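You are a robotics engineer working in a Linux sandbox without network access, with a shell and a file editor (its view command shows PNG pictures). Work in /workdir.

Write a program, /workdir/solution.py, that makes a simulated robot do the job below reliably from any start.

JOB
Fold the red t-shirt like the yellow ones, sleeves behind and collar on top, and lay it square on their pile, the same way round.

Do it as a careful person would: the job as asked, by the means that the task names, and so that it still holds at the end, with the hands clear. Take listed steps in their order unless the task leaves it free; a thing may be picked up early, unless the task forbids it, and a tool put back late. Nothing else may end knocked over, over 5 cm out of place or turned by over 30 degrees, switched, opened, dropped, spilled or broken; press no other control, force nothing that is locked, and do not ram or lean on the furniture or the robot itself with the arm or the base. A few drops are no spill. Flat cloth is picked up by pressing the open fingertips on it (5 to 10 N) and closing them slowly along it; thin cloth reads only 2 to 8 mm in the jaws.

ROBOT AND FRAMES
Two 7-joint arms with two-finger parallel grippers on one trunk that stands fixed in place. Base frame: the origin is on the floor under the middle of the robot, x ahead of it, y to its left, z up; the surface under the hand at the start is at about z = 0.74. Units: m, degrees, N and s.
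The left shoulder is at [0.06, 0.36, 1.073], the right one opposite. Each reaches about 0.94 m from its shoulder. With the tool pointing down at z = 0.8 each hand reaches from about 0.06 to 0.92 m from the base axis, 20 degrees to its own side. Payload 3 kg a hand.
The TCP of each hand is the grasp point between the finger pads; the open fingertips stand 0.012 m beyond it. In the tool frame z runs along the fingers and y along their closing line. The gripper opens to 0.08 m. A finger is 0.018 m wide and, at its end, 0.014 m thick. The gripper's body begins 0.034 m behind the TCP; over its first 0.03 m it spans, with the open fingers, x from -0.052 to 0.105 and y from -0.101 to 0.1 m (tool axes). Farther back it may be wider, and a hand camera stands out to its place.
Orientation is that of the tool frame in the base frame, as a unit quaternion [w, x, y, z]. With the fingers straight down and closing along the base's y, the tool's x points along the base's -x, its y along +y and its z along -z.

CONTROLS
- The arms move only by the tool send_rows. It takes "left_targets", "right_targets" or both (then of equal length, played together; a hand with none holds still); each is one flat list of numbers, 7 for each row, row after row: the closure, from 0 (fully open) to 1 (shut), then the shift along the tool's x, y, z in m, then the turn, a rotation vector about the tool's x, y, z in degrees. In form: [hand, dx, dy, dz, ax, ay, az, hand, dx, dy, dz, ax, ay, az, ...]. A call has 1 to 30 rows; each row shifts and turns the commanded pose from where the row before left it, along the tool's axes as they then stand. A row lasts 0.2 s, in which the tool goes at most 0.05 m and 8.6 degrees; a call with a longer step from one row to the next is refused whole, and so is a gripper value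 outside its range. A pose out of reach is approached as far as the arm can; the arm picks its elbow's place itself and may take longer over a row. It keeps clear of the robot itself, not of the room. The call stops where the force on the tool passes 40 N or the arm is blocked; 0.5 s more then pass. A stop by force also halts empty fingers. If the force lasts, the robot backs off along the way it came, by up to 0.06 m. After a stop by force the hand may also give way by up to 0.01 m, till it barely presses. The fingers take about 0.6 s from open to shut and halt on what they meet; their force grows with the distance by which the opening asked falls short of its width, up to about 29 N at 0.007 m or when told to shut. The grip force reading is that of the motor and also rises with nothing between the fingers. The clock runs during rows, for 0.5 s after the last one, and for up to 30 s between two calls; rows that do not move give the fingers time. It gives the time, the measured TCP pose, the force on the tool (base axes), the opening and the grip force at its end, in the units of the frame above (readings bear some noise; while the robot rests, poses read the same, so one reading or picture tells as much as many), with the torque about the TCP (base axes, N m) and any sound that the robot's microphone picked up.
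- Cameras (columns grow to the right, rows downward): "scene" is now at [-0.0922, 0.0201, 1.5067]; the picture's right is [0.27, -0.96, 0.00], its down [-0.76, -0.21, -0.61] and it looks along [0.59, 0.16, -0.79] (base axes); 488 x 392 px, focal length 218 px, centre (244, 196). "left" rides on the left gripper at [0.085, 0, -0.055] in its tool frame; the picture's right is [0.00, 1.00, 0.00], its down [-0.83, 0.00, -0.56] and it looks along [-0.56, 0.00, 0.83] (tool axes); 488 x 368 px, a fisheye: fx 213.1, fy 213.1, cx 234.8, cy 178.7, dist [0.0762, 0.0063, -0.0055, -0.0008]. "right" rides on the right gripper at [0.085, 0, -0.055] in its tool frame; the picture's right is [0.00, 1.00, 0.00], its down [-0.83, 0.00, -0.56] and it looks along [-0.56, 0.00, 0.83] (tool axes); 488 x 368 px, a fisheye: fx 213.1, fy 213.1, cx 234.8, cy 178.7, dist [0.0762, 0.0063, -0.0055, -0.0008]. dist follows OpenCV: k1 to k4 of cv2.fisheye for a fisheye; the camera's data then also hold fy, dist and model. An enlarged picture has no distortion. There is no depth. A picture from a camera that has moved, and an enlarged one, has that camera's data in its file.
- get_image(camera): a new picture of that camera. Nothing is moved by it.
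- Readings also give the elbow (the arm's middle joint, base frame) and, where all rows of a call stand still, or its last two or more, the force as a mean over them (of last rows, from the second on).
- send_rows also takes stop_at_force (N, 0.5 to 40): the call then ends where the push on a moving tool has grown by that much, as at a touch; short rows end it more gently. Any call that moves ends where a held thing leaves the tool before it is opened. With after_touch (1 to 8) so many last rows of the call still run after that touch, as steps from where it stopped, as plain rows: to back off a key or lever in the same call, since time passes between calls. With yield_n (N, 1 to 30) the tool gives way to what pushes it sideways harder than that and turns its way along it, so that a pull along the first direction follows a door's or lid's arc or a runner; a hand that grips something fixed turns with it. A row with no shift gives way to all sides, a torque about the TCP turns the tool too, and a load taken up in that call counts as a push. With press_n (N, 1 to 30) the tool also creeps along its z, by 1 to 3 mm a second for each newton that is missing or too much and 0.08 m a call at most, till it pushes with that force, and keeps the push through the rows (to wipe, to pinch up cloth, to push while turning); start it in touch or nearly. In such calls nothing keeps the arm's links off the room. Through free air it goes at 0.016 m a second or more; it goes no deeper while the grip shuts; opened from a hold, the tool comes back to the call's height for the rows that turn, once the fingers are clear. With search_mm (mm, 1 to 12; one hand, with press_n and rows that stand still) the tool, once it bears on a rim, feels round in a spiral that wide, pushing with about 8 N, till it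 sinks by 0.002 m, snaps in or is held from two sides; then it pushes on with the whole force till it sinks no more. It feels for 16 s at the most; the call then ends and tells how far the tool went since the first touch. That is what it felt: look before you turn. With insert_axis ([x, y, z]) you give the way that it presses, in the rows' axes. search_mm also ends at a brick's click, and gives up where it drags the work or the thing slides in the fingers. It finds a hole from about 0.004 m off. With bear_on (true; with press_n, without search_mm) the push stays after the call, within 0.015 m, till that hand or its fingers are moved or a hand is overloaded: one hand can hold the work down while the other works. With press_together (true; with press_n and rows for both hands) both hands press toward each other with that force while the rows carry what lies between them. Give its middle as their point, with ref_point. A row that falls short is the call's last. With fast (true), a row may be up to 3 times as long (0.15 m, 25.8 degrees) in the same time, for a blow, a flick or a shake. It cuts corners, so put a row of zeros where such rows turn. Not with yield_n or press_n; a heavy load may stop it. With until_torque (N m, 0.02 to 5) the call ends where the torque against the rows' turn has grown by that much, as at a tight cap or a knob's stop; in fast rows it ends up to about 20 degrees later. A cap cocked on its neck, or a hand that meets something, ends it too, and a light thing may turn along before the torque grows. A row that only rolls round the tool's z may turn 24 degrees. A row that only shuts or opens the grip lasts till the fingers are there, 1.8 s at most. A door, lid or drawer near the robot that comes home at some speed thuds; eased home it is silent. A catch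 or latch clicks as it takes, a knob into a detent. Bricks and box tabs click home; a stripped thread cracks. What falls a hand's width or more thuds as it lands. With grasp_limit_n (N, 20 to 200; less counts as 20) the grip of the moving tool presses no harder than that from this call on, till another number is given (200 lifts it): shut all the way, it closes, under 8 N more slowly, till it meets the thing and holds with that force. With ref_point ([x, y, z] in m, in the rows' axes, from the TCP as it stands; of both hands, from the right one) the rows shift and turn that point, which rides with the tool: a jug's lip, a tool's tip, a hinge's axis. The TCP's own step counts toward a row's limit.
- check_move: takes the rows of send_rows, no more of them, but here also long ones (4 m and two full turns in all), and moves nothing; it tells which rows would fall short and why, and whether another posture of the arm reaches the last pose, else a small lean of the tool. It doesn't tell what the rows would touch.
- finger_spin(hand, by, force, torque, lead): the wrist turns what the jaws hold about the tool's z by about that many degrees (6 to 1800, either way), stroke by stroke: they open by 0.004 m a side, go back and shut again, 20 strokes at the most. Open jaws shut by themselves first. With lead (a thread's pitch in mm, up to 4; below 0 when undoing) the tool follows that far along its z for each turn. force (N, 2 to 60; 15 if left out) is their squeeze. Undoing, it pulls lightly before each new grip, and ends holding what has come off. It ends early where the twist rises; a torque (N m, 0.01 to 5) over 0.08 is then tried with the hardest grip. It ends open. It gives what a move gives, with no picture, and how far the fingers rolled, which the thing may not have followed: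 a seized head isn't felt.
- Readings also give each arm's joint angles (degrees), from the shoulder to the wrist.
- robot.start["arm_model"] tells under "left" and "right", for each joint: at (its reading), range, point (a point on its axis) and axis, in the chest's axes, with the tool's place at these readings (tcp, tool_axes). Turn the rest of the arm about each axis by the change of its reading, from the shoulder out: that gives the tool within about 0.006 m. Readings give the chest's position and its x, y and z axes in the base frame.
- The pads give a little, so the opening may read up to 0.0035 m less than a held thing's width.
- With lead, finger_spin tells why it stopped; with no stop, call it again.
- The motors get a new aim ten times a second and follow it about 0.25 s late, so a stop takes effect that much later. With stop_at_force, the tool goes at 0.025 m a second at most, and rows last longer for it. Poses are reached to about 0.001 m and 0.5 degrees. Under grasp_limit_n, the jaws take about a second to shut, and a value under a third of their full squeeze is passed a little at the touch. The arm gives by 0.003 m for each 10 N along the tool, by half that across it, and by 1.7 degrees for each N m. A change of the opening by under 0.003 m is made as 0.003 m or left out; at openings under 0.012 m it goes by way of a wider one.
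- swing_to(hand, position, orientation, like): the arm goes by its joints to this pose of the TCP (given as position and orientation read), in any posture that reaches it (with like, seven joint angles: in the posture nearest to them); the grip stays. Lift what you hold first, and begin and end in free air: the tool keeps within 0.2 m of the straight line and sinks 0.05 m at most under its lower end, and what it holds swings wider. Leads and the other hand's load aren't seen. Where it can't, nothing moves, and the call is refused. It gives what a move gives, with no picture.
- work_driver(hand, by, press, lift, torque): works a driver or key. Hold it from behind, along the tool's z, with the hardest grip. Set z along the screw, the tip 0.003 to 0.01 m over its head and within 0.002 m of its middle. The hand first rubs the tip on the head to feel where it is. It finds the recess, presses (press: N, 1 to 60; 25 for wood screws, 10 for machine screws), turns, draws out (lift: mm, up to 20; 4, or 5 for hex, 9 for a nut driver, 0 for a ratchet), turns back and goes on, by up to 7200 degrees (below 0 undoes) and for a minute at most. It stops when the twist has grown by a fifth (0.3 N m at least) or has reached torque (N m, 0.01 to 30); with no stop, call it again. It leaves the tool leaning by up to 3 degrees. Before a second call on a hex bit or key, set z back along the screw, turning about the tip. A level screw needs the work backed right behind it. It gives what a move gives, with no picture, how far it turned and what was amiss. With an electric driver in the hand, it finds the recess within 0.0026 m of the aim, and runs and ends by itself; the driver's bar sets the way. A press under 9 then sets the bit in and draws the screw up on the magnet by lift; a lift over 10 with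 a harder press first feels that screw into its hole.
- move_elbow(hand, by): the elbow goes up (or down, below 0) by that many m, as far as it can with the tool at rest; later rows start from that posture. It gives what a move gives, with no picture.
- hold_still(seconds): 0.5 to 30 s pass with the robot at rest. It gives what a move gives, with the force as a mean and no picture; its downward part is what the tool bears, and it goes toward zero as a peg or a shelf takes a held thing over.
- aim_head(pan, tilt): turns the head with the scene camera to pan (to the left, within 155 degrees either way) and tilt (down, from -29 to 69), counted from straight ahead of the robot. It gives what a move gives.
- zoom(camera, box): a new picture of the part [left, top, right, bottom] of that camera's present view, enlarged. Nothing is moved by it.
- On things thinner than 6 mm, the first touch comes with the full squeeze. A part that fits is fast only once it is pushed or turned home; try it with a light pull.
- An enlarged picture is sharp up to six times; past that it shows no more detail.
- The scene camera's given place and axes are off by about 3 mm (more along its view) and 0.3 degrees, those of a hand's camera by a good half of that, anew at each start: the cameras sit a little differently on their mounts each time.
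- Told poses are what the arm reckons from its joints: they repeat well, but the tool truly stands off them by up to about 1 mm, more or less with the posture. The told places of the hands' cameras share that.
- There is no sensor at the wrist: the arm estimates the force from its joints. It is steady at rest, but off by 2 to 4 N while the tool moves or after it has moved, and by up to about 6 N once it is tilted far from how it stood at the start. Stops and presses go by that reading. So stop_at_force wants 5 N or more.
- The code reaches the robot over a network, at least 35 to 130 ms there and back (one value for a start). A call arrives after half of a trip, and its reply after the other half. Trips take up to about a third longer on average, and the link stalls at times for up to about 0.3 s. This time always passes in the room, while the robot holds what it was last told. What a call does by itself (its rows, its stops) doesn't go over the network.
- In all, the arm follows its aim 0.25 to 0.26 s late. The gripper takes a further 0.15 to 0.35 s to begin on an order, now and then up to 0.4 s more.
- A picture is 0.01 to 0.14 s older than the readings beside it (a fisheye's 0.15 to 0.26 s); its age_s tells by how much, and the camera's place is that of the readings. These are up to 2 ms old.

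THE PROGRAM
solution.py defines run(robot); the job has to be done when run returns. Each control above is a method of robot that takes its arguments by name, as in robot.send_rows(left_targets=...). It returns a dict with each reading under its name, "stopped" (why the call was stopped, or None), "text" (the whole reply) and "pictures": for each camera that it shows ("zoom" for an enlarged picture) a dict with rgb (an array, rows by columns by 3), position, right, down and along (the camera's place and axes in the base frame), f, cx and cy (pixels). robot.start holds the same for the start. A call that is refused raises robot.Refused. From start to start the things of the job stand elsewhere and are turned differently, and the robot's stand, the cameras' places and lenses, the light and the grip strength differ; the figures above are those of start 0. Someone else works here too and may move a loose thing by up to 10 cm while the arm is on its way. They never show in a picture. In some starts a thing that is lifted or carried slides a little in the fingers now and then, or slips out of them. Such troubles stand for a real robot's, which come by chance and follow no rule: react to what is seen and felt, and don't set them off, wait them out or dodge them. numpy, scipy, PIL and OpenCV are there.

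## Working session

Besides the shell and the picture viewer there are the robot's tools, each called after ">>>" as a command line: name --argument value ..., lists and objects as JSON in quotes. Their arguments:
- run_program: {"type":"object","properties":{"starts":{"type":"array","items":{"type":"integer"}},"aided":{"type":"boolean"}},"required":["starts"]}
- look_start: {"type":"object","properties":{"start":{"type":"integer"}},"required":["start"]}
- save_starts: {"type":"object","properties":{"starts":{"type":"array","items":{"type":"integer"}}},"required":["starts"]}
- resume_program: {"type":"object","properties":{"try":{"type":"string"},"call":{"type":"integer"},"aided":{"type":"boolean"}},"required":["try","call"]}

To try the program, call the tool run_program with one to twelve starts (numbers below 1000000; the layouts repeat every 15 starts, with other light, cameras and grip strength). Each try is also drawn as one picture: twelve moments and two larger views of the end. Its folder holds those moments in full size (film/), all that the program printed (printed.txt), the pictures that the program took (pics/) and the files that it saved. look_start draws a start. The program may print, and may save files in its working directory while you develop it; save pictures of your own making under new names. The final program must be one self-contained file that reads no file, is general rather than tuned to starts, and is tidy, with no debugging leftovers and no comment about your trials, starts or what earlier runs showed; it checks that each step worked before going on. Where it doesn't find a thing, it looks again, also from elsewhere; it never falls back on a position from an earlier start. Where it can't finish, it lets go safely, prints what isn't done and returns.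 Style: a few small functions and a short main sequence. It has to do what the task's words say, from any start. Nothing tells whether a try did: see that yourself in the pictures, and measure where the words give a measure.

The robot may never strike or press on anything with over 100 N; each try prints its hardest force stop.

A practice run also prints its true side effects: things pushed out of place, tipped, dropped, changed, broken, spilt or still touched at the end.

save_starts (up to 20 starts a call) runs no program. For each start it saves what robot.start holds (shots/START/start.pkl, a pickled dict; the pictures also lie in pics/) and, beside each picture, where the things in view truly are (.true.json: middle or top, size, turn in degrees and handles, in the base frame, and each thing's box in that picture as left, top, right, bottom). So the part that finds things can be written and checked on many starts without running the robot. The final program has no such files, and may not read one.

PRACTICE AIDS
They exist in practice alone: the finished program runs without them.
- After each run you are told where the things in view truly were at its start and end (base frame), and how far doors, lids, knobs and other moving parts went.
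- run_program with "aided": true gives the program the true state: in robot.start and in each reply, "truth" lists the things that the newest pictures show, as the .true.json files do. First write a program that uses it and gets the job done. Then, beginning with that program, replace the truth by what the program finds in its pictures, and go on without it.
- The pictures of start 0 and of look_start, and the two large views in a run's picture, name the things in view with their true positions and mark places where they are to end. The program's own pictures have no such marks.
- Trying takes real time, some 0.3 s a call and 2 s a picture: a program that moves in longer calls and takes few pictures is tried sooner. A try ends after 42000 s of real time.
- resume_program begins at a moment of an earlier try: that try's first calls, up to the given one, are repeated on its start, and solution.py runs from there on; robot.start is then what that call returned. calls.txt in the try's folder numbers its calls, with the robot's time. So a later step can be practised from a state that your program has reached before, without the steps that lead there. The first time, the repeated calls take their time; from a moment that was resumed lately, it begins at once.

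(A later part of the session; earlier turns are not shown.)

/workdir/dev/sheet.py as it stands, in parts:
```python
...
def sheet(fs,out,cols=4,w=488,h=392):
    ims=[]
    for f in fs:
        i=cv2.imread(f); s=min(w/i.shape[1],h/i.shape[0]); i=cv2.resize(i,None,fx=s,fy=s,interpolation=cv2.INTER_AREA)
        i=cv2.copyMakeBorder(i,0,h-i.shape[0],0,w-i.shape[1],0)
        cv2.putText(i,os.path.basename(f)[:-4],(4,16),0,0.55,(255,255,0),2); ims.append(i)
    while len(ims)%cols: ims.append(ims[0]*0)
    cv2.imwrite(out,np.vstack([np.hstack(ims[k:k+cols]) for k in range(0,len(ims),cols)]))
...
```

```bash
cd /workdir && cat dev/log.py dev/v5.py && cat dev/sheet.py
```

```text
# ---- development hooks
import time as _time
np.set_printoptions(precision=4, suppress=True, linewidth=170)
_log = open('log.txt', 'a'); _T0 = _time.time()
def say(*a): print(*a, file=_log, flush=True)
def _state(arms, hands=SIDE):
    r = arms.readings
    return ' | '.join(f"{h[0].upper()} {np.round(r[h+'_position'], 3)} w={1000*r[h+'_width']:.1f} g={r[h+'_grip_force']:.0f} Fz={r[h+'_force'][2]} q={[int(v) for v in r[h+'_joint angles']]}" for h in hands)
def _shape(s): return f"mid={s.middle} yaw={s.yaw:.1f} L={s.length:.3f} W={s.width:.3f}"
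def _wrap(name, after):
    f = globals()[name]
    def g(*a, **k):
        r = f(*a, **k); after(r, *a, **k); return r
    globals()[name] = g
_play = Arms.play
def _logged(self, paths, options):
    ok = _play(self, paths, options)
    say(f"  [{self.readings['time']} {_time.time()-_T0:.0f}s n={len(next(iter(paths.values())))-1} {'press' if 'press_n' in options else ''}]", _state(self, paths), '' if ok else f"FAILED {str(self.readings['stopped'])[:90]} aim={[np.round(position(p[-1]), 3) for p in paths.values()]}")
    return ok
Arms.play = _logged
_wrap('edge_shift', lambda r, *a, **k: say('shift', r))
_wrap('pinch_once', lambda r, arms, shape, grips, how, view: (say('pinch', tuple(round(v, 3) for v in how), {h: (round(1000*arms.readings[h+'_width'], 1), round(arms.readings[h+'_grip_force']), np.round(g.lean).tolist()) for h, g in grips.items()}, '' if r else 'ABORTED'), [arms.robot.zoom(camera=h, box=[135, 130, 335, 290]) for h in grips if r and how.thickness > 0.004]))
_wrap('survey_pile', lambda r, arms: say('pile', _shape(r[0]), 'notch', round(r[0].notch(), 3), 'height', round(r[1], 4)))
_wrap('fold_sides', lambda s, *a: say('strip', _shape(s), 'widths', np.array([np.ptp(s.v[abs(s.u - s.u.min() - d) < 0.004]) for d in (0.02, 0.1, 0.2, 0.3, 0.39)]), 'neck off', round(s.neck() - s.middle @ s.across, 3)))
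_wrap('fold_flap', lambda r, arms, shirt, side, line, grips: say('flap', side, list(grips)))
_wrap('fold_over', lambda r, *a: say('fold_over', r))
_wrap('fold_in_half', lambda s, *a: say('bundle', _shape(s)))
_wrap('draw_onto_pile', lambda r, arms, b, p, h: say('drawn', r, 'from', _shape(b), 'to', _shape(p), 'dir', round(approach(p))))
_wrap('slide', lambda r, arms, xy, h, yaw, shift, turn, force: say('slid', xy, 'by', shift, round(turn, 1), 'force', force))
_wrap('look_down', lambda r, arms, xy, colour, h: colour == 'red' and say('on pile', _shape(Shape(hull(r), 0))))
XS = [0.537, 0.494, 0.553, 0.502, 0.522, 0.526, 0.565, 0.547, 0.505, 0.536, 0.539, 0.506, 0.599, 0.479, 0.52]
_run = run
def run(robot):
    if 'truth' in robot.start:
        t = robot.start['truth']; n = int(np.argmin(np.abs(np.array(XS) - [x for x in t if 'red' in x['name']][0]['centre'][0])))
        y = max([x for x in t if 'yellow' in x['name']], key=lambda x: x['centre'][2]); say('layout', n, 'true pile', y['centre'], y['yaw'] + 90)
        vary(n)
    _run(robot)
def vary(n):
    global SHOULDER_PINCH
    i = [0, 1, 2, 3, 4, 6, 7, 8, 9, 10, 12, 13, 5, 11, 14].index(n)
    p, sh = [((0.004, 0.030), dict(inset=0.02, dip=5, lean=8)), ((0.006, 0.038), dict(inset=0.02, dip=5, lean=8)),
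             ((0.008, 0.032), dict(inset=0.03, dip=3, lean=13)), ((0.012, 0.033), dict(inset=0.012, dip=2, lean=6))][i % 4]
    SHOULDER_PINCH = Pinch(*p, 0.005, 7); SH.update(sh, end=[0.044, 0.034, 0.039][i // 4 % 3])
    OPT.update(turn=['press', 0.07, 'press', 0.04][(i + i // 4) % 4], spin=[9, 14][i // 2 % 2], nudge=[5, 8][i % 2], pinch=[{}, {'grasp_limit_n': 25}][(i // 2 + i // 4) % 2])
    say('variant', SHOULDER_PINCH, SH, OPT)
import cv2,glob,sys,numpy as np,os
def sheet(fs,out,cols=4,w=488,h=392):
    ims=[]
    for f in fs:
        i=cv2.imread(f); s=min(w/i.shape[1],h/i.shape[0]); i=cv2.resize(i,None,fx=s,fy=s,interpolation=cv2.INTER_AREA)
        i=cv2.copyMakeBorder(i,0,h-i.shape[0],0,w-i.shape[1],0)
        cv2.putText(i,os.path.basename(f)[:-4],(4,16),0,0.55,(255,255,0),2); ims.append(i)
    while len(ims)%cols: ims.append(ims[0]*0)
    cv2.imwrite(out,np.vstack([np.hstack(ims[k:k+cols]) for k in range(0,len(ims),cols)]))
if __name__=='__main__':
    d=sys.argv[1]; cols=int(sys.argv[2]); pats=sys.argv[3:] or ['*']
    fs=[f for p in pats for f in sorted(glob.glob(f'{d}/pics/{p}.png')) if not os.path.basename(f).startswith('000')]
    sheet(fs,'view/a.png',cols); print(len(fs))
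```

```bash
cd /workdir && for n in 15 16 17 19 21; do echo "=== $n"; grep -v '^shift' runs/008_start$n/log.txt | grep -E -v '^  \[' | cut -c1-200; grep FAILED runs/008_start$n/log.txt | cut -c1-330; done
```

```text
=== 15
layout 0 true pile [0.556, -0.37, 0.771] -15.0
variant Pinch(inside=0.004, gather=0.03, thickness=0.005, force=7) {'inset': 0.02, 'dip': 5, 'lean': 8, 'end': 0.044, 'short': 0.03} {'pinch': {}, 'spin': 9, 'turn': 'press', 'nudge': 5}
pile mid=[ 0.5562 -0.3688] yaw=-14.5 L=0.221 W=0.183 notch 0.01 height 0.0415
pinch (0.006, 0.033, 0.003, 7) {'left': (3.2, 41, [0.0, 0.0]), 'right': (3.5, 40, [0.0, 0.0])} 
flap 1 ['left', 'right']
pinch (0.006, 0.033, 0.003, 7) {'right': (32.5, 0, [0.0, -0.0]), 'left': (33.1, 0, [18.0, 2.0])} ABORTED
flap -1 ['right', 'left']
pinch (0.006, 0.033, 0.003, 7) {'right': (3.2, 41, [0.0, -0.0]), 'left': (3.2, 41, [18.0, 2.0])} 
flap -1 ['right', 'left']
strip mid=[0.5201 0.0968] yaw=7.1 L=0.445 W=0.173 widths [0.1677 0.1672 0.1714 0.1681 0.16  ] neck off -0.004
slid [0.3291 0.0714] by [-0.0316 -0.0039] 0 force 8
fold_over False
pinch (0.004, 0.03, 0.005, 7) {'left': (4.3, 27, [4.0, 9.0]), 'right': (0.0, 31, [6.0, -7.0])} 
pinch (0.007, 0.037, 0.005, 7) {'right': (3.5, 41, [6.0, -7.0])} 
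fold_over True
bundle mid=[0.422 0.088] yaw=188.1 L=0.244 W=0.175
slid [0.422 0.088] by [ 0.2166 -0.1372] -202.5 force 9
pinch (-0.006, 0.05, 0.008, 9) {'right': (6.7, 41, [-1.0, -5.0])} 
drawn True from mid=[ 0.6394 -0.0478] yaw=-11.0 L=0.235 W=0.174 to mid=[ 0.5575 -0.3693] yaw=-14.5 L=0.222 W=0.184 dir -104
on pile mid=[ 0.5658 -0.3778] yaw=-17.8 L=0.229 W=0.205
slid [ 0.5658 -0.3778] by [-0.0083  0.0085] 3.3 force 5
on pile mid=[ 0.5644 -0.3755] yaw=-17.7 L=0.229 W=0.202
slid [ 0.5644 -0.3755] by [-0.0069  0.0062] 3.3 force 5
on pile mid=[ 0.5632 -0.3756] yaw=-17.8 L=0.229 W=0.202
  [8.8 29s n=24 ] R [ 0.555 -0.371  0.794] w=30.2 g=0 Fz=0.9 q=[4, 22, -4, 137, 5, 20, -5] FAILED stopped in row 18 (right hand): the force on the tool changed by as much as was asked; the aim=[array([ 0.555, -0.369,  0.752])]
  [41.1 538s n=15 ] R [ 0.643 -0.115  0.84 ] w=32.5 g=0 Fz=0.2 q=[17, 32, 5, 108, -5, 38, 51] | L [ 0.347 -0.062  0.845] w=33.1 g=0 Fz=-1.3 q=[24, 22, 27, 128, 8, 41, 52] FAILED None aim=[array([ 0.641, -0.114,  0.788]), array([ 0.34 , -0.071,  0.788])]
  [74.2 1195s n=13 ] L [0.327 0.062 0.855] w=20.3 g=0 Fz=-1.3 q=[27, 5, 16, 147, 19, 40, 33] | R [0.599 0.118 0.862] w=20.0 g=0 Fz=-0.2 q=[-3, 76, 74, 79, -73, 78, 33] FAILED None aim=[array([0.6 , 0.32, 1.01]), array([ 0.6 , -0.32,  1.01])]
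=== 16
layout 1 true pile [0.403, -0.41, 0.771] 16.0
variant Pinch(inside=0.006, gather=0.038, thickness=0.005, force=7) {'inset': 0.02, 'dip': 5, 'lean': 8, 'end': 0.044, 'short': 0.03} {'pinch': {}, 'spin': 9, 'turn': 0.07, 'nudge': 8}
pile mid=[ 0.4023 -0.4122] yaw=15.8 L=0.223 W=0.185 notch 0.011 height 0.0418
pinch (0.006, 0.033, 0.003, 7) {'left': (3.2, 44, [0.0, 0.0]), 'right': (3.6, 44, [0.0, -0.0])} 
flap 1 ['left', 'right']
pinch (0.006, 0.033, 0.003, 7) {'right': (3.2, 13, [0.0, -0.0]), 'left': (4.1, 16, [18.0, -3.0])} 
flap -1 ['right', 'left']
strip mid=[0.48  0.031] yaw=-7.8 L=0.445 W=0.193 widths [0.1748 0.1859 0.1923 0.1885 0.1847] neck off 0.007
pinch (0.006, 0.038, 0.005, 7) {'left': (6.1, 17, [6.0, 7.0]), 'right': (2.0, 44, [4.0, -9.0])} 
fold_over True
bundle mid=[0.481  0.0331] yaw=174.5 L=0.244 W=0.193
pinch (-0.006, 0.05, 0.008, 9) {'left': (6.8, 27, [4.0, -3.0])} 
pinch (-0.006, 0.05, 0.008, 9) {'right': (7.0, 26, [19.0, 2.0])} 
drawn True from mid=[0.4443 0.2272] yaw=20.9 L=0.234 W=0.194 to mid=[ 0.4019 -0.4124] yaw=15.8 L=0.223 W=0.184 dir -85
on pile mid=[ 0.4099 -0.4276] yaw=10.9 L=0.227 W=0.209
slid [ 0.4099 -0.4276] by [-0.008   0.0152] 4.9 force 8
on pile mid=[ 0.3995 -0.4206] yaw=19.7 L=0.222 W=0.211
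slid [ 0.3995 -0.4206] by [0.0024 0.0082] -3.9 force 8
on pile mid=[ 0.3994 -0.421 ] yaw=19.8 L=0.223 W=0.211
  [7.5 24s n=24 ] R [ 0.402 -0.415  0.794] w=29.9 g=0 Fz=2.1 q=[-1, 9, -6, 159, 0, 20, -7] FAILED stopped in row 18 (right hand): the force on the tool passed its limit at 40 N (the readin aim=[array([ 0.401, -0.415,  0.752])]
  [49.1 785s n=11 ] L [0.286 0.042 0.856] w=20.1 g=0 Fz=0.4 q=[17, 5, 33, 148, 13, 41, 30] | R [0.565 0.013 0.865] w=20.1 g=0 Fz=-0.8 q=[2, 35, 36, 108, -29, 45, 31] FAILED None aim=[array([0.6 , 0.32, 1.01]), array([ 0.6 , -0.32,  1.01])]
  [98.3 2835s n=8 ] L [0.327 0.265 0.794] w=30.4 g=0 Fz=-1.3 q=[34, 6, -26, 173, -43, -5, 118] FAILED None aim=[array([0.326, 0.265, 0.842])]
  [99.7 2840s n=13 ] L [0.336 0.265 0.807] w=30.4 g=0 Fz=-1.0 q=[1, 2, 6, 173, -39, 0, 114] | R [ 0.601 -0.319  1.009] w=20.1 g=0 Fz=0.6 q=[-7, 3, 11, 124, 0, 52, 4] FAILED None aim=[array([0.6 , 0.32, 1.01]), array([ 0.6 , -0.32,  1.01])]
=== 17
layout 2 true pile [0.497, -0.513, 0.771] 5.0
variant Pinch(inside=0.008, gather=0.032, thickness=0.005, force=7) {'inset': 0.03, 'dip': 3, 'lean': 13, 'end': 0.044, 'short': 0.03} {'pinch': {'grasp_limit_n': 25}, 'spin': 14, 'turn': 'press', 'nu
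pile mid=[ 0.4969 -0.5127] yaw=5.6 L=0.225 W=0.187 notch 0.01 height 0.0378
pinch (0.006, 0.033, 0.003, 7) {'left': (4.0, 19, [0.0, 0.0]), 'right': (4.2, 17, [7.0, 0.0])} 
flap 1 ['left', 'right']
pinch (0.006, 0.033, 0.003, 7) {'right': (6.0, 3, [0.0, -0.0]), 'left': (4.2, 22, [0.0, -0.0])} 
flap -1 ['right', 'left']
strip mid=[ 0.5375 -0.0632] yaw=-0.4 L=0.442 W=0.190 widths [0.1771 0.1791 0.185  0.1871 0.182 ] neck off 0.007
pinch (0.008, 0.032, 0.005, 7) {'left': (7.4, 5, [3.0, 13.0]), 'right': (2.2, 8, [3.0, -13.0])} 
fold_over True
bundle mid=[ 0.4806 -0.0667] yaw=181.5 L=0.231 W=0.192
slid [ 0.4806 -0.0667] by [-0.0157 -0.1175] -175.9 force 14
pinch (-0.006, 0.05, 0.008, 9) {'right': (7.2, 14, [1.0, -5.0])} 
drawn True from mid=[ 0.4703 -0.1785] yaw=8.2 L=0.220 W=0.196 to mid=[ 0.4965 -0.5135] yaw=5.6 L=0.226 W=0.187 dir -84
on pile mid=[ 0.5039 -0.5333] yaw=6.5 L=0.219 W=0.210
slid [ 0.5039 -0.5333] by [-0.0075  0.0198] -0.9 force 5
on pile mid=[ 0.5    -0.5295] yaw=7.5 L=0.224 W=0.205
slid [ 0.5    -0.5295] by [-0.0035  0.016 ] -1.9 force 5
on pile mid=[ 0.4982 -0.5292] yaw=6.9 L=0.225 W=0.204
  [8.4 32s n=24 ] R [ 0.495 -0.513  0.79 ] w=30.0 g=0 Fz=5.1 q=[-11, 20, -6, 143, 7, 16, -24] FAILED stopped in row 20 (right hand): the force on the tool passed its limit at 40 N (the readin aim=[array([ 0.495, -0.514,  0.752])]
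=== 19
layout 4 true pile [0.432, -0.544, 0.771] 7.0
variant Pinch(inside=0.004, gather=0.03, thickness=0.005, force=7) {'inset': 0.02, 'dip': 5, 'lean': 8, 'end': 0.034, 'short': 0.03} {'pinch': {'grasp_limit_n': 25}, 'spin': 9, 'turn': 0.07, 'nudge': 
pile mid=[ 0.4303 -0.5426] yaw=7.0 L=0.222 W=0.185 notch 0.01 height 0.0377
pinch (0.006, 0.033, 0.003, 7) {'left': (3.8, 27, [0.0, 0.0]), 'right': (4.2, 20, [0.0, -0.0])} 
flap 1 ['left', 'right']
pinch (0.006, 0.033, 0.003, 7) {'right': (3.8, 27, [0.0, -0.0]), 'left': (4.2, 17, [11.0, -2.0])} 
flap -1 ['right', 'left']
strip mid=[0.5174 0.0107] yaw=-11.3 L=0.449 W=0.193 widths [0.1812 0.1845 0.1879 0.1889 0.1883] neck off 0.006
pinch (0.004, 0.03, 0.005, 7) {'left': (4.2, 27, [6.0, 7.0]), 'right': (2.8, 27, [3.0, -9.0])} 
fold_over True
bundle mid=[0.4925 0.0179] yaw=167.4 L=0.243 W=0.196
pinch (-0.006, 0.05, 0.008, 9) {'left': (6.4, 16, [3.0, -4.0])} 
pinch (-0.006, 0.05, 0.008, 9) {'right': (7.6, 19, [17.0, -2.0])} 
drawn True from mid=[0.4929 0.2079] yaw=10.9 L=0.229 W=0.197 to mid=[ 0.4298 -0.5425] yaw=7.0 L=0.223 W=0.184 dir -83
on pile mid=[ 0.4381 -0.5604] yaw=4.8 L=0.221 W=0.204
slid [ 0.4381 -0.5604] by [-0.0082  0.0179] 2.2 force 5
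on pile mid=[ 0.4302 -0.5527] yaw=6.2 L=0.227 W=0.199
slid [ 0.4302 -0.5527] by [-0.0004  0.0102] 0.8 force 5
on pile mid=[ 0.4305 -0.5522] yaw=6.5 L=0.228 W=0.197
  [8.8 28s n=24 ] R [ 0.428 -0.546  0.79 ] w=29.5 g=0 Fz=0.3 q=[-14, 16, -10, 150, 3, 18, -28] FAILED stopped in row 20 (right hand): the force on the tool passed its limit at 40 N (the readin aim=[array([ 0.429, -0.545,  0.752])]
=== 21
layout 6 true pile [0.402, -0.435, 0.771] 12.0
variant Pinch(inside=0.006, gather=0.038, thickness=0.005, force=7) {'inset': 0.02, 'dip': 5, 'lean': 8, 'end': 0.034, 'short': 0.03} {'pinch': {'grasp_limit_n': 25}, 'spin': 9, 'turn': 'press', 'nudg
pile mid=[ 0.4    -0.4329] yaw=13.0 L=0.221 W=0.183 notch 0.01 height 0.0396
pinch (0.006, 0.033, 0.003, 7) {'left': (3.9, 26, [0.0, 0.0]), 'right': (4.2, 19, [0.0, 0.0])} 
flap 1 ['left', 'right']
pinch (0.006, 0.033, 0.003, 7) {'right': (3.6, 26, [0.0, -0.0]), 'left': (3.9, 26, [0.0, 0.0])} 
flap -1 ['right', 'left']
strip mid=[0.5496 0.0465] yaw=8.2 L=0.444 W=0.195 widths [0.1776 0.1884 0.1911 0.1902 0.1848] neck off 0.007
pinch (0.006, 0.038, 0.005, 7) {'left': (5.9, 16, [4.0, 9.0]), 'right': (2.8, 6, [6.0, -7.0])} 
fold_over True
bundle mid=[0.489  0.0391] yaw=188.9 L=0.226 W=0.193
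slid [0.489  0.0391] by [-0.1176 -0.1433] -175.9 force 9
pinch (-0.006, 0.05, 0.008, 9) {'right': (7.6, 18, [19.0, 0.0])} 
drawn True from mid=[ 0.3807 -0.1014] yaw=16.6 L=0.224 W=0.197 to mid=[ 0.3992 -0.4359] yaw=12.8 L=0.221 W=0.183 dir -85
on pile mid=[ 0.4031 -0.4596] yaw=14.3 L=0.218 W=0.207
slid [ 0.4031 -0.4596] by [-0.0039  0.0237] -1.5 force 8
on pile mid=[ 0.4003 -0.4525] yaw=11.2 L=0.223 W=0.203
slid [ 0.4003 -0.4525] by [-0.001   0.0166] 1.6 force 8
on pile mid=[ 0.3994 -0.4487] yaw=11.9 L=0.223 W=0.201
  [7.7 27s n=24 ] R [ 0.4   -0.435  0.792] w=30.2 g=0 Fz=1.9 q=[-2, 10, -9, 158, 0, 20, -11] FAILED stopped in row 19 (right hand): the force on the tool passed its limit at 40 N (the readin aim=[array([ 0.4  , -0.435,  0.752])]
```

```bash
cd /workdir && grep -h FAILED runs/008_start16/log.txt | head -1 | cut -c1-400; ls runs/008_start17 runs/008_start17/pics runs/008_start17/film; tail -32 runs/008_start17/log.txt | cut -c1-220; grep -n "40 N" runs/008_start17/calls.txt | head -3
```

```text
  [7.5 24s n=24 ] R [ 0.402 -0.415  0.794] w=29.9 g=0 Fz=2.1 q=[-1, 9, -6, 159, 0, 20, -7] FAILED stopped in row 18 (right hand): the force on the tool passed its limit at 40 N (the readin aim=[array([ 0.401, -0.415,  0.752])]
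runs/008_start17:
calls.txt
film
film.png
log.txt
pics
printed.txt
solution.py

runs/008_start17/film:
00_0s.png
01_8s.png
02_18s.png
03_33s.png
04_42s.png
05_54s.png
06_71s.png
07_80s.png
08_95s.png
09_110s.png
10_124s.png
11_131s.png

runs/008_start17/pics:
000_left.json
000_left.png
000_right.json
000_right.png
000_scene.json
000_scene.png
001_scene.json
001_scene.png
002_zoom.json
002_zoom.png
004_right.json
004_right.png
005_zoom.json
005_zoom.png
011_right.json
011_right.png
012_zoom.json
012_zoom.png
014_scene.json
014_scene.png
015_zoom.json
015_zoom.png
017_left.json
017_left.png
018_right.json
018_right.png
027_scene.json
027_scene.png
028_zoom.json
028_zoom.png
030_right.json
030_right.png
031_left.json
031_left.png
040_scene.json
040_scene.png
041_zoom.json
041_zoom.png
043_left.json
043_left.png
044_right.json
044_right.png
048_zoom.json
048_zoom.png
049_zoom.json
049_zoom.png
056_scene.json
056_scene.png
057_zoom.json
057_zoom.png
063_scene.json
063_scene.png
064_zoom.json
064_zoom.png
066_right.json
066_right.png
067_zoom.json
067_zoom.png
069_right.json
069_right.png
073_zoom.json
073_zoom.png
078_right.json
078_right.png
079_zoom.json
079_zoom.png
085_right.json
085_right.png
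086_zoom.json
086_zoom.png
092_right.json
092_right.png
093_zoom.json
093_zoom.png
fold_over True
  [77.4 1710s n=15 ] L [0.6   0.321 1.01 ] w=20.2 g=0 Fz=-1.2 q=[-23, 3, 28, 124, -1, 52, 5] | R [ 0.6   -0.32   1.011] w=20.2 g=0 Fz=-1.3 q=[-60, 6, 65, 124, -7, 53, 9] 
bundle mid=[ 0.4806 -0.0667] yaw=181.5 L=0.231 W=0.192
  [85.1 1746s n=21 ] R [ 0.48  -0.068  0.774] w=80.0 g=0 Fz=0.5 q=[17, 28, 14, 132, -20, 20, -91] 
  [91.9 2061s n=30 press] R [ 0.467 -0.182  0.761] w=79.8 g=0 Fz=14.1 q=[44, 25, -15, 144, 29, 13, 35] 
  [92.9 2093s n=2 ] R [ 0.465 -0.184  0.844] w=80.0 g=0 Fz=-0.1 q=[55, 10, -30, 148, 12, 23, 49] 
slid [ 0.4806 -0.0667] by [-0.0157 -0.1175] -175.9 force 14
  [95.1 2099s n=7 ] L [0.6   0.32  1.011] w=20.2 g=0 Fz=-2.0 q=[-23, 3, 28, 124, -1, 52, 5] | R [ 0.6   -0.32   1.011] w=80.0 g=0 Fz=1.3 q=[45, 3, -41, 124, 3, 52, 1] 
  [96.9 2105s n=5 ] R [ 0.547 -0.512  1.007] w=80.0 g=0 Fz=0.1 q=[31, 17, -50, 110, 5, 82, -22] 
  [99.7 2114s n=10 ] R [ 0.481 -0.257  0.793] w=49.6 g=0 Fz=-0.9 q=[43, 19, -24, 146, 41, 19, -27] 
shift [-0.007 -0.001]
  [100.8 2131s n=2 ] R [ 0.475 -0.257  0.766] w=49.6 g=0 Fz=0.2 q=[39, 23, -18, 145, 48, 16, -33] 
  [104.8 2294s n=15 press] R [ 0.472 -0.235  0.76 ] w=7.2 g=14 Fz=7.7 q=[40, 24, -16, 144, 49, 15, -31] 
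pinch (-0.006, 0.05, 0.008, 9) {'right': (7.2, 14, [1.0, -5.0])} 
  [109.9 2518s n=22 ] R [ 0.503 -0.58   0.802] w=7.2 g=14 Fz=4.4 q=[11, 27, -35, 133, 39, 32, -61] 
  [113.4 2664s n=8 ] R [ 0.507 -0.625  0.879] w=30.0 g=0 Fz=-1.4 q=[12, 19, -43, 130, 26, 41, -56] 
drawn True from mid=[ 0.4703 -0.1785] yaw=8.2 L=0.220 W=0.196 to mid=[ 0.4965 -0.5135] yaw=5.6 L=0.226 W=0.187 dir -84
  [115.0 2670s n=5 ] R [ 0.545 -0.514  1.027] w=80.0 g=0 Fz=-0.3 q=[31, 15, -49, 109, 3, 84, -21] 
on pile mid=[ 0.5039 -0.5333] yaw=6.5 L=0.219 W=0.210
  [117.0 2690s n=6 ] R [ 0.503 -0.533  0.813] w=80.0 g=0 Fz=1.1 q=[18, 22, -35, 139, 32, 25, -51] 
  [119.2 2787s n=8 press] R [ 0.497 -0.514  0.806] w=79.9 g=0 Fz=1.6 q=[20, 22, -34, 142, 33, 22, -49] 
  [120.4 2830s n=2 ] R [ 0.497 -0.513  0.895] w=80.0 g=0 Fz=0.2 q=[32, 5, -51, 144, 7, 32, -30] 
slid [ 0.5039 -0.5333] by [-0.0075  0.0198] -0.9 force 5
  [121.8 2835s n=4 ] R [ 0.546 -0.514  1.026] w=80.0 g=0 Fz=0.5 q=[33, 16, -52, 109, 4, 84, -22] 
on pile mid=[ 0.5    -0.5295] yaw=7.5 L=0.224 W=0.205
  [123.8 2854s n=6 ] R [ 0.5   -0.529  0.812] w=80.0 g=0 Fz=0.9 q=[20, 22, -36, 140, 33, 24, -51] 
  [126.0 2938s n=8 press] R [ 0.496 -0.514  0.807] w=79.9 g=0 Fz=1.7 q=[21, 22, -35, 142, 34, 22, -50] 
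  [127.1 2969s n=2 ] R [ 0.496 -0.514  0.897] w=80.0 g=0 Fz=-0.7 q=[34, 5, -53, 144, 7, 32, -30] 
slid [ 0.5    -0.5295] by [-0.0035  0.016 ] -1.9 force 5
  [128.6 2974s n=4 ] R [ 0.547 -0.513  1.026] w=80.0 g=0 Fz=-1.5 q=[34, 17, -53, 109, 5, 84, -22] 
on pile mid=[ 0.4982 -0.5292] yaw=6.9 L=0.225 W=0.204
  [130.7 2981s n=6 ] L [0.6  0.32 1.01] w=20.2 g=0 Fz=-0.2 q=[-23, 3, 28, 124, -2, 52, 5] | R [ 0.6   -0.321  1.01 ] w=80.0 g=0 Fz=0.9 q=[48, 4, -44, 124, 3, 53, 1] 
```

View /workdir/runs/008_start17/film.png

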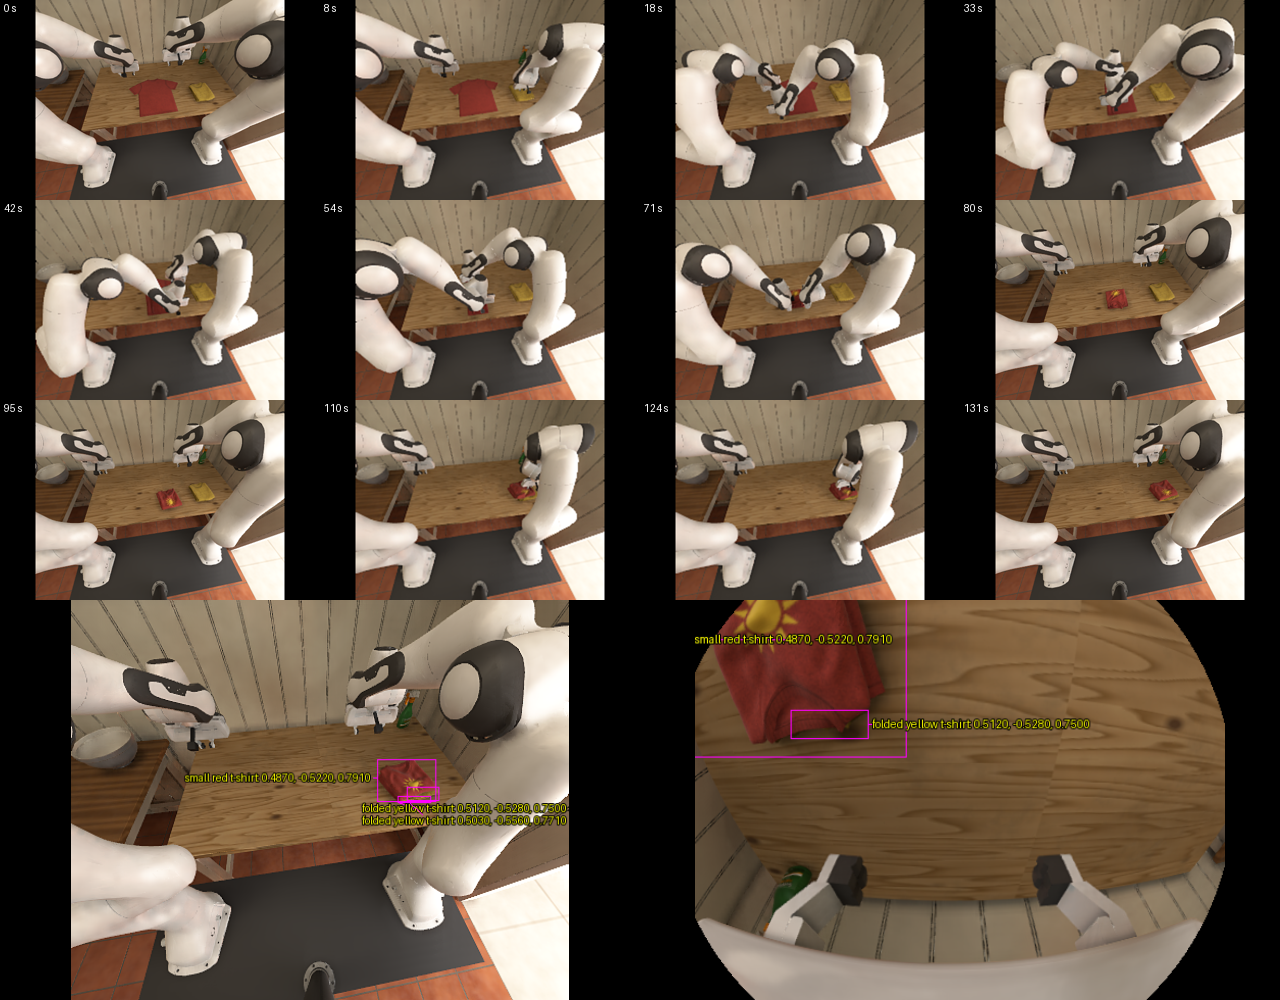

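```bash
cd /workdir && python3 - <<'E'
import sys; sys.path.insert(0,'dev')
from sheet import sheet
import glob
fs=[]
for n in (17,21,19):
    z=sorted(glob.glob(f'runs/008_start{n}/pics/*_right.png'))
    zz=sorted(glob.glob(f'runs/008_start{n}/pics/*_zoom.png'))
    fs+= [zz[-5],zz[-4],zz[-3],zz[-1]]
print(fs)
sheet(fs,'view/a.png',4,450,380)
E
```

```text
['runs/008_start17/pics/067_zoom.png', 'runs/008_start17/pics/073_zoom.png', 'runs/008_start17/pics/079_zoom.png', 'runs/008_start17/pics/093_zoom.png', 'runs/008_start21/pics/065_zoom.png', 'runs/008_start21/pics/071_zoom.png', 'runs/008_start21/pics/078_zoom.png', 'runs/008_start21/pics/092_zoom.png', 'runs/008_start19/pics/074_zoom.png', 'runs/008_start19/pics/080_zoom.png', 'runs/008_start19/pics/088_zoom.png', 'runs/008_start19/pics/101_zoom.png']
```

View /workdir/view/a.png

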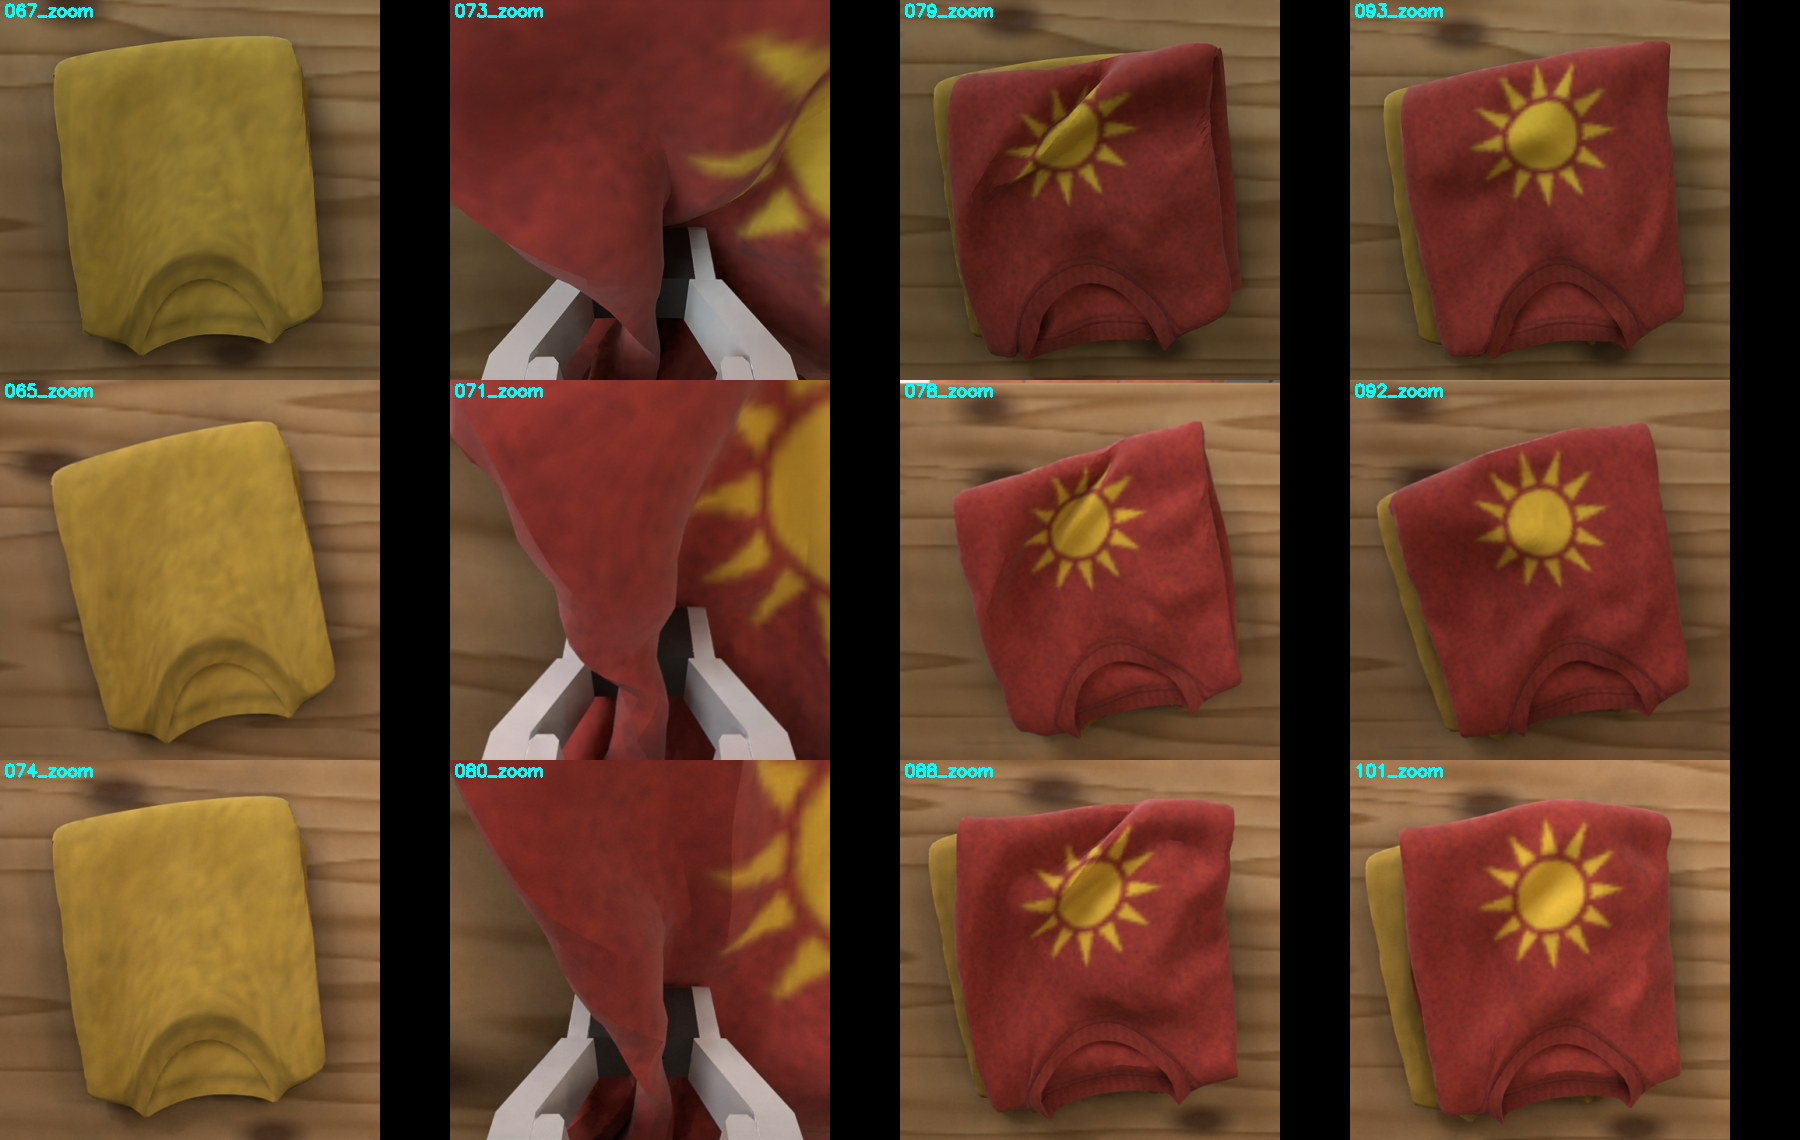

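```bash
cd /workdir && for n in 18 22 24 25 27 28; do echo "=== $n"; grep -v '^shift' runs/008_start$n/log.txt | grep -E -v '^  \[' | cut -c1-220; grep FAILED runs/008_start$n/log.txt | tail -n +2 | cut -c1-300; done; cat runs/008_start17/printed.txt
```

```text
=== 18
layout 3 true pile [0.522, -0.341, 0.771] 10.0
variant Pinch(inside=0.012, gather=0.033, thickness=0.005, force=7) {'inset': 0.012, 'dip': 2, 'lean': 6, 'end': 0.044, 'short': 0.03} {'pinch': {'grasp_limit_n': 25}, 'spin': 14, 'turn': 0.04, 'nudge': 8}
pile mid=[ 0.5173 -0.3413] yaw=10.7 L=0.221 W=0.183 notch 0.011 height 0.0414
pinch (0.006, 0.033, 0.003, 7) {'left': (3.6, 28, [0.0, 0.0]), 'right': (3.8, 28, [0.0, 0.0])} 
flap 1 ['left', 'right']
pinch (0.006, 0.033, 0.003, 7) {'right': (3.6, 28, [0.0, -0.0]), 'left': (3.6, 28, [12.0, 2.0])} 
flap -1 ['right', 'left']
  [46.3 823s n=8 ] R [0.562 0.068 0.772] w=20.4 g=0 Fz=-1.5 q=[12, 50, 31, 97, -36, 42, 22] | L [ 0.29  -0.037  0.773] w=19.7 g=0 Fz=-1.1 q=[28, 26, 26, 140, -2, 21, 63] FAILED None aim=[array([0.549, 0.084, 0.852]), array([ 0.286, -0.009,  0.852])]
  [47.2 853s n=13 ] L [ 0.298 -0.024  0.782] w=19.7 g=0 Fz=-0.7 q=[25, 24, 27, 141, -1, 22, 61] | R [0.562 0.04  0.793] w=20.4 g=0 Fz=-1.2 q=[8, 45, 32, 103, -35, 41, 20] FAILED None aim=[array([0.6 , 0.32, 1.01]), array([ 0.6 , -0.32,  1.01])]
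  [50.7 900s n=8 ] L [ 0.298 -0.024  0.83 ] w=19.7 g=0 Fz=-1.5 q=[72, 14, -15, 141, 27, 32, 42] | R [0.562 0.04  0.874] w=20.4 g=0 Fz=0.1 q=[2, 38, 39, 104, -32, 48, 18] FAILED None aim=[array([ 0.298, -0.024,  0.862]), array([0.562, 0.04 , 0.873])]
  [51.6 903s n=12 ] L [ 0.298 -0.024  0.831] w=19.7 g=0 Fz=-0.7 q=[72, 14, -15, 141, 27, 32, 42] | R [0.562 0.008 0.878] w=20.4 g=0 Fz=-2.1 q=[-1, 34, 40, 109, -30, 46, 15] FAILED None aim=[array([0.6 , 0.32, 1.01]), array([ 0.6 , -0.32,  1.01])]
=== 22
layout 7 true pile [0.44, -0.491, 0.771] 24.0
variant Pinch(inside=0.008, gather=0.032, thickness=0.005, force=7) {'inset': 0.03, 'dip': 3, 'lean': 13, 'end': 0.034, 'short': 0.03} {'pinch': {}, 'spin': 14, 'turn': 0.04, 'nudge': 5}
pile mid=[ 0.4354 -0.4914] yaw=24.1 L=0.221 W=0.183 notch 0.01 height 0.0413
pinch (0.006, 0.033, 0.003, 7) {'left': (3.2, 44, [0.0, 0.0]), 'right': (2.9, 44, [11.0, 5.0])} 
flap 1 ['left', 'right']
pinch (0.006, 0.033, 0.003, 7) {'right': (3.4, 44, [0.0, -0.0]), 'left': (3.2, 44, [0.0, 0.0])} 
flap -1 ['right', 'left']
pinch (0.006, 0.033, 0.003, 7) {'right': (3.8, 15, [0.0, 0.0])} 
flap -1 ['right']
pinch (0.006, 0.033, 0.003, 7) {'right': (4.2, 44, [0.0, 0.0])} 
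flap -1 ['right']
pinch (0.006, 0.033, 0.003, 7) {'right': (4.5, 28, [0.0, 0.0])} 
flap -1 ['right']
pinch (0.006, 0.033, 0.003, 7) {'right': (29.4, 0, [0.0, 0.0]), 'left': (31.2, 0, [0.0, 0.0])} ABORTED
flap -1 ['right', 'left']
pinch (0.006, 0.033, 0.003, 7) {'right': (29.4, 0, [0.0, 0.0]), 'left': (31.2, 0, [0.0, 0.0])} ABORTED
flap -1 ['right', 'left']
  [52.0 924s n=13 ] L [ 0.366 -0.104  0.858] w=20.2 g=0 Fz=1.7 q=[36, 21, 19, 125, -11, 34, 88] | R [ 0.6   -0.005  0.861] w=20.2 g=0 Fz=-0.1 q=[-5, 42, 44, 103, -37, 50, 0] FAILED None aim=[array([0.6 , 0.32, 1.01]), array([ 0.6 , -0.32,  1.01])]
  [113.7 2323s n=16 ] R [ 0.673 -0.098  0.879] w=29.4 g=0 Fz=-1.2 q=[14, 34, 10, 99, -7, 46, 22] | L [ 0.452 -0.038  0.887] w=31.2 g=0 Fz=0.5 q=[25, 18, 20, 125, -9, 37, 72] FAILED None aim=[array([ 0.695, -0.032,  0.788]), array([ 0.398, -0.166,  0.788])]
  [121.5 2345s n=16 ] R [ 0.672 -0.099  0.879] w=29.4 g=0 Fz=-0.4 q=[14, 33, 9, 100, -7, 46, 22] | L [ 0.447 -0.048  0.88 ] w=31.2 g=0 Fz=0.3 q=[27, 19, 18, 124, -10, 37, 75] FAILED None aim=[array([ 0.693, -0.033,  0.788]), array([ 0.397, -0.166,  0.788])]
  [124.4 2353s n=8 ] R [ 0.672 -0.099  0.919] w=20.3 g=0 Fz=-0.3 q=[12, 30, 12, 99, -8, 50, 22] | L [ 0.447 -0.047  0.909] w=20.2 g=0 Fz=1.0 q=[9, 19, 37, 124, -17, 41, 80] FAILED None aim=[array([ 0.672, -0.099,  0.959]), array([ 0.447, -0.048,  0.96 ])]
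=== 24
layout 9 true pile [0.455, -0.49, 0.771] 24.0
variant Pinch(inside=0.004, gather=0.03, thickness=0.005, force=7) {'inset': 0.02, 'dip': 5, 'lean': 8, 'end': 0.039, 'short': 0.03} {'pinch': {}, 'spin': 9, 'turn': 'press', 'nudge': 5}
pile mid=[ 0.4549 -0.4917] yaw=24.8 L=0.223 W=0.185 notch 0.011 height 0.0387
pinch (0.006, 0.033, 0.003, 7) {'left': (3.7, 31, [0.0, 0.0]), 'right': (3.6, 31, [18.0, 0.0])} 
flap 1 ['left', 'right']
pinch (0.006, 0.033, 0.003, 7) {'right': (4.3, 20, [0.0, -0.0]), 'left': (3.7, 31, [0.0, 0.0])} 
flap -1 ['right', 'left']
strip mid=[ 0.5258 -0.1066] yaw=0.8 L=0.445 W=0.200 widths [0.1841 0.1941 0.1981 0.1951 0.196 ] neck off 0.004
pinch (0.004, 0.03, 0.005, 7) {'left': (2.0, 12, [5.0, 8.0]), 'right': (2.2, 12, [5.0, -8.0])} 
fold_over True
bundle mid=[ 0.4834 -0.1044] yaw=178.1 L=0.221 W=0.205
slid [ 0.4834 -0.1044] by [-0.1125 -0.0682] -153.3 force 9
pinch (-0.006, 0.05, 0.008, 9) {'right': (6.6, 18, [16.0, 4.0])} 
drawn True from mid=[ 0.3938 -0.1832] yaw=30.1 L=0.228 W=0.214 to mid=[ 0.4546 -0.4916] yaw=24.8 L=0.224 W=0.185 dir -75
on pile mid=[ 0.4569 -0.4997] yaw=22.9 L=0.211 W=0.207
slid [ 0.4569 -0.4997] by [-0.0023  0.0082] 1.9 force 5
on pile mid=[ 0.4575 -0.4979] yaw=22.9 L=0.214 W=0.204
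=== 25
layout 10 true pile [0.395, -0.374, 0.771] -18.0
variant Pinch(inside=0.006, gather=0.038, thickness=0.005, force=7) {'inset': 0.02, 'dip': 5, 'lean': 8, 'end': 0.039, 'short': 0.03} {'pinch': {}, 'spin': 9, 'turn': 0.04, 'nudge': 8}
pile mid=[ 0.3922 -0.3719] yaw=-17.6 L=0.217 W=0.180 notch 0.01 height 0.043
pinch (0.006, 0.033, 0.003, 7) {'left': (6.7, 2, [0.0, 0.0]), 'right': (4.1, 20, [0.0, -0.0])} 
flap 1 ['left', 'right']
pinch (0.006, 0.033, 0.003, 7) {'right': (4.1, 17, [0.0, -0.0]), 'left': (4.1, 22, [0.0, -0.0])} 
flap -1 ['right', 'left']
strip mid=[ 0.523  -0.0041] yaw=-2.2 L=0.443 W=0.178 widths [0.1674 0.1714 0.173  0.1753 0.1733] neck off 0.003
pinch (0.006, 0.038, 0.005, 7) {'left': (6.2, 14, [5.0, 8.0]), 'right': (2.3, 10, [5.0, -8.0])} 
fold_over True
bundle mid=[0.4848 0.0056] yaw=179.3 L=0.242 W=0.189
pinch (-0.006, 0.05, 0.008, 9) {'left': (6.9, 20, [4.0, -3.0])} 
pinch (-0.006, 0.05, 0.008, 9) {'right': (6.4, 18, [16.0, -10.0])} 
drawn True from mid=[0.4503 0.1557] yaw=-16.8 L=0.231 W=0.197 to mid=[ 0.3922 -0.372 ] yaw=-17.9 L=0.217 W=0.180 dir -108
on pile mid=[ 0.3958 -0.3784] yaw=-18.0 L=0.210 W=0.205
slid [ 0.3958 -0.3784] by [-0.0036  0.0064] 0.1 force 8
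on pile mid=[ 0.3953 -0.3775] yaw=-17.0 L=0.211 W=0.205
=== 27
layout 12 true pile [0.431, -0.437, 0.771] 11.0
variant Pinch(inside=0.008, gather=0.032, thickness=0.005, force=7) {'inset': 0.03, 'dip': 3, 'lean': 13, 'end': 0.039, 'short': 0.03} {'pinch': {'grasp_limit_n': 25}, 'spin': 14, 'turn': 'press', 'nudge': 5}
pile mid=[ 0.4288 -0.437 ] yaw=11.6 L=0.218 W=0.181 notch 0.01 height 0.042
pinch (0.006, 0.033, 0.003, 7) {'left': (3.9, 22, [0.0, 0.0]), 'right': (4.1, 22, [0.0, 0.0])} 
flap 1 ['left', 'right']
pinch (0.006, 0.033, 0.003, 7) {'right': (4.1, 22, [-5.0, 3.0]), 'left': (4.1, 22, [1.0, 0.0])} 
flap -1 ['right', 'left']
strip mid=[0.5681 0.0607] yaw=2.2 L=0.436 W=0.181 widths [0.1691 0.1752 0.1782 0.1764 0.1714] neck off 0.004
slid [0.3802 0.0532] by [-0.0375 -0.0014] 0 force 8
fold_over False
pinch (0.008, 0.032, 0.005, 7) {'left': (2.6, 8, [3.0, 13.0]), 'right': (0.5, 1, [3.0, -13.0])} 
pinch (0.011, 0.039, 0.005, 7) {'right': (4.8, 22, [3.0, -13.0])} 
fold_over True
bundle mid=[0.4835 0.0531] yaw=183.1 L=0.232 W=0.180
slid [0.4835 0.0531] by [-0.1095 -0.1647] -171.5 force 14
pinch (-0.006, 0.05, 0.008, 9) {'right': (7.8, 14, [19.0, -0.0])} 
drawn True from mid=[ 0.3472 -0.1108] yaw=14.7 L=0.263 W=0.188 to mid=[ 0.4289 -0.4369] yaw=11.5 L=0.219 W=0.181 dir -80
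on pile mid=[ 0.4416 -0.4595] yaw=17.1 L=0.220 W=0.204
slid [ 0.4416 -0.4595] by [-0.0127  0.0226] -5.6 force 5
on pile mid=[ 0.4363 -0.4545] yaw=14.3 L=0.222 W=0.192
slid [ 0.4363 -0.4545] by [-0.0074  0.0175] -2.7 force 5
on pile mid=[ 0.4351 -0.4533] yaw=13.7 L=0.223 W=0.189
=== 28
layout 13 true pile [0.463, -0.485, 0.771] 12.0
variant Pinch(inside=0.012, gather=0.033, thickness=0.005, force=7) {'inset': 0.012, 'dip': 2, 'lean': 6, 'end': 0.039, 'short': 0.03} {'pinch': {'grasp_limit_n': 25}, 'spin': 14, 'turn': 0.07, 'nudge': 8}
pile mid=[ 0.4623 -0.4851] yaw=12.6 L=0.225 W=0.186 notch 0.011 height 0.0373
pinch (0.006, 0.033, 0.003, 7) {'left': (3.6, 28, [0.0, 0.0]), 'right': (3.6, 28, [18.0, -1.0])} 
flap 1 ['left', 'right']
pinch (0.006, 0.033, 0.003, 7) {'right': (3.2, 44, [0.0, -0.0]), 'left': (3.9, 26, [0.0, -0.0])} 
flap -1 ['right', 'left']
strip mid=[ 0.4613 -0.0817] yaw=-3.3 L=0.446 W=0.195 widths [0.1887 0.1927 0.1935 0.1921 0.1895] neck off 0.001
pinch (0.012, 0.033, 0.005, 7) {'left': (2.7, 27, [2.0, 6.0]), 'right': (2.2, 27, [2.0, -6.0])} 
fold_over True
bundle mid=[ 0.4683 -0.079 ] yaw=176.3 L=0.237 W=0.195
pinch (-0.006, 0.05, 0.008, 9) {'left': (49.6, 0, [4.0, -3.0])} ABORTED
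slid [ 0.4684 -0.079 ] by [-0.0782 -0.0841] 16.4 force 14
pinch (-0.006, 0.05, 0.008, 9) {'right': (9.2, 24, [12.0, -3.0])} 
drawn True from mid=[ 0.3904 -0.1628] yaw=12.3 L=0.235 W=0.200 to mid=[ 0.4624 -0.4852] yaw=12.7 L=0.225 W=0.185 dir -77
on pile mid=[ 0.4636 -0.4961] yaw=13.1 L=0.221 W=0.225
slid [ 0.4636 -0.4961] by [-0.0012  0.0109] -0.4 force 8
on pile mid=[ 0.4625 -0.4936] yaw=12.6 L=0.223 W=0.222
slid [ 0.4625 -0.4936] by [-0.0001  0.0084] 0.1 force 8
on pile mid=[ 0.4632 -0.4914] yaw=13.3 L=0.226 W=0.219
  [30.3 436s n=8 ] L [ 0.549 -0.111  0.814] w=19.6 g=0 Fz=0.6 q=[75, 50, -37, 93, 38, 49, -13] | R [ 0.269 -0.046  0.81 ] w=19.6 g=0 Fz=1.4 q=[21, 11, 29, 152, 18, 29, 38] FAILED None aim=[array([ 0.55 , -0.111,  0.853]), array([ 0.269, -0.046,  0.854])]
  [31.3 441s n=12 ] L [ 0.549 -0.081  0.831] w=19.6 g=0 Fz=-0.1 q=[76, 45, -38, 99, 37, 47, -15] | R [ 0.269 -0.047  0.81 ] w=19.6 g=0 Fz=1.0 q=[21, 11, 29, 152, 18, 29, 37] FAILED None aim=[array([0.6 , 0.32, 1.01]), array([ 0.6 , -0.32,  1.01])]
  [97.4 2059s n=21 ] L [ 0.563 -0.161  0.841] w=49.6 g=0 Fz=0.9 q=[24, 55, 31, 74, -28, 63, -72] FAILED None aim=[array([ 0.562, -0.167,  0.793])]
```

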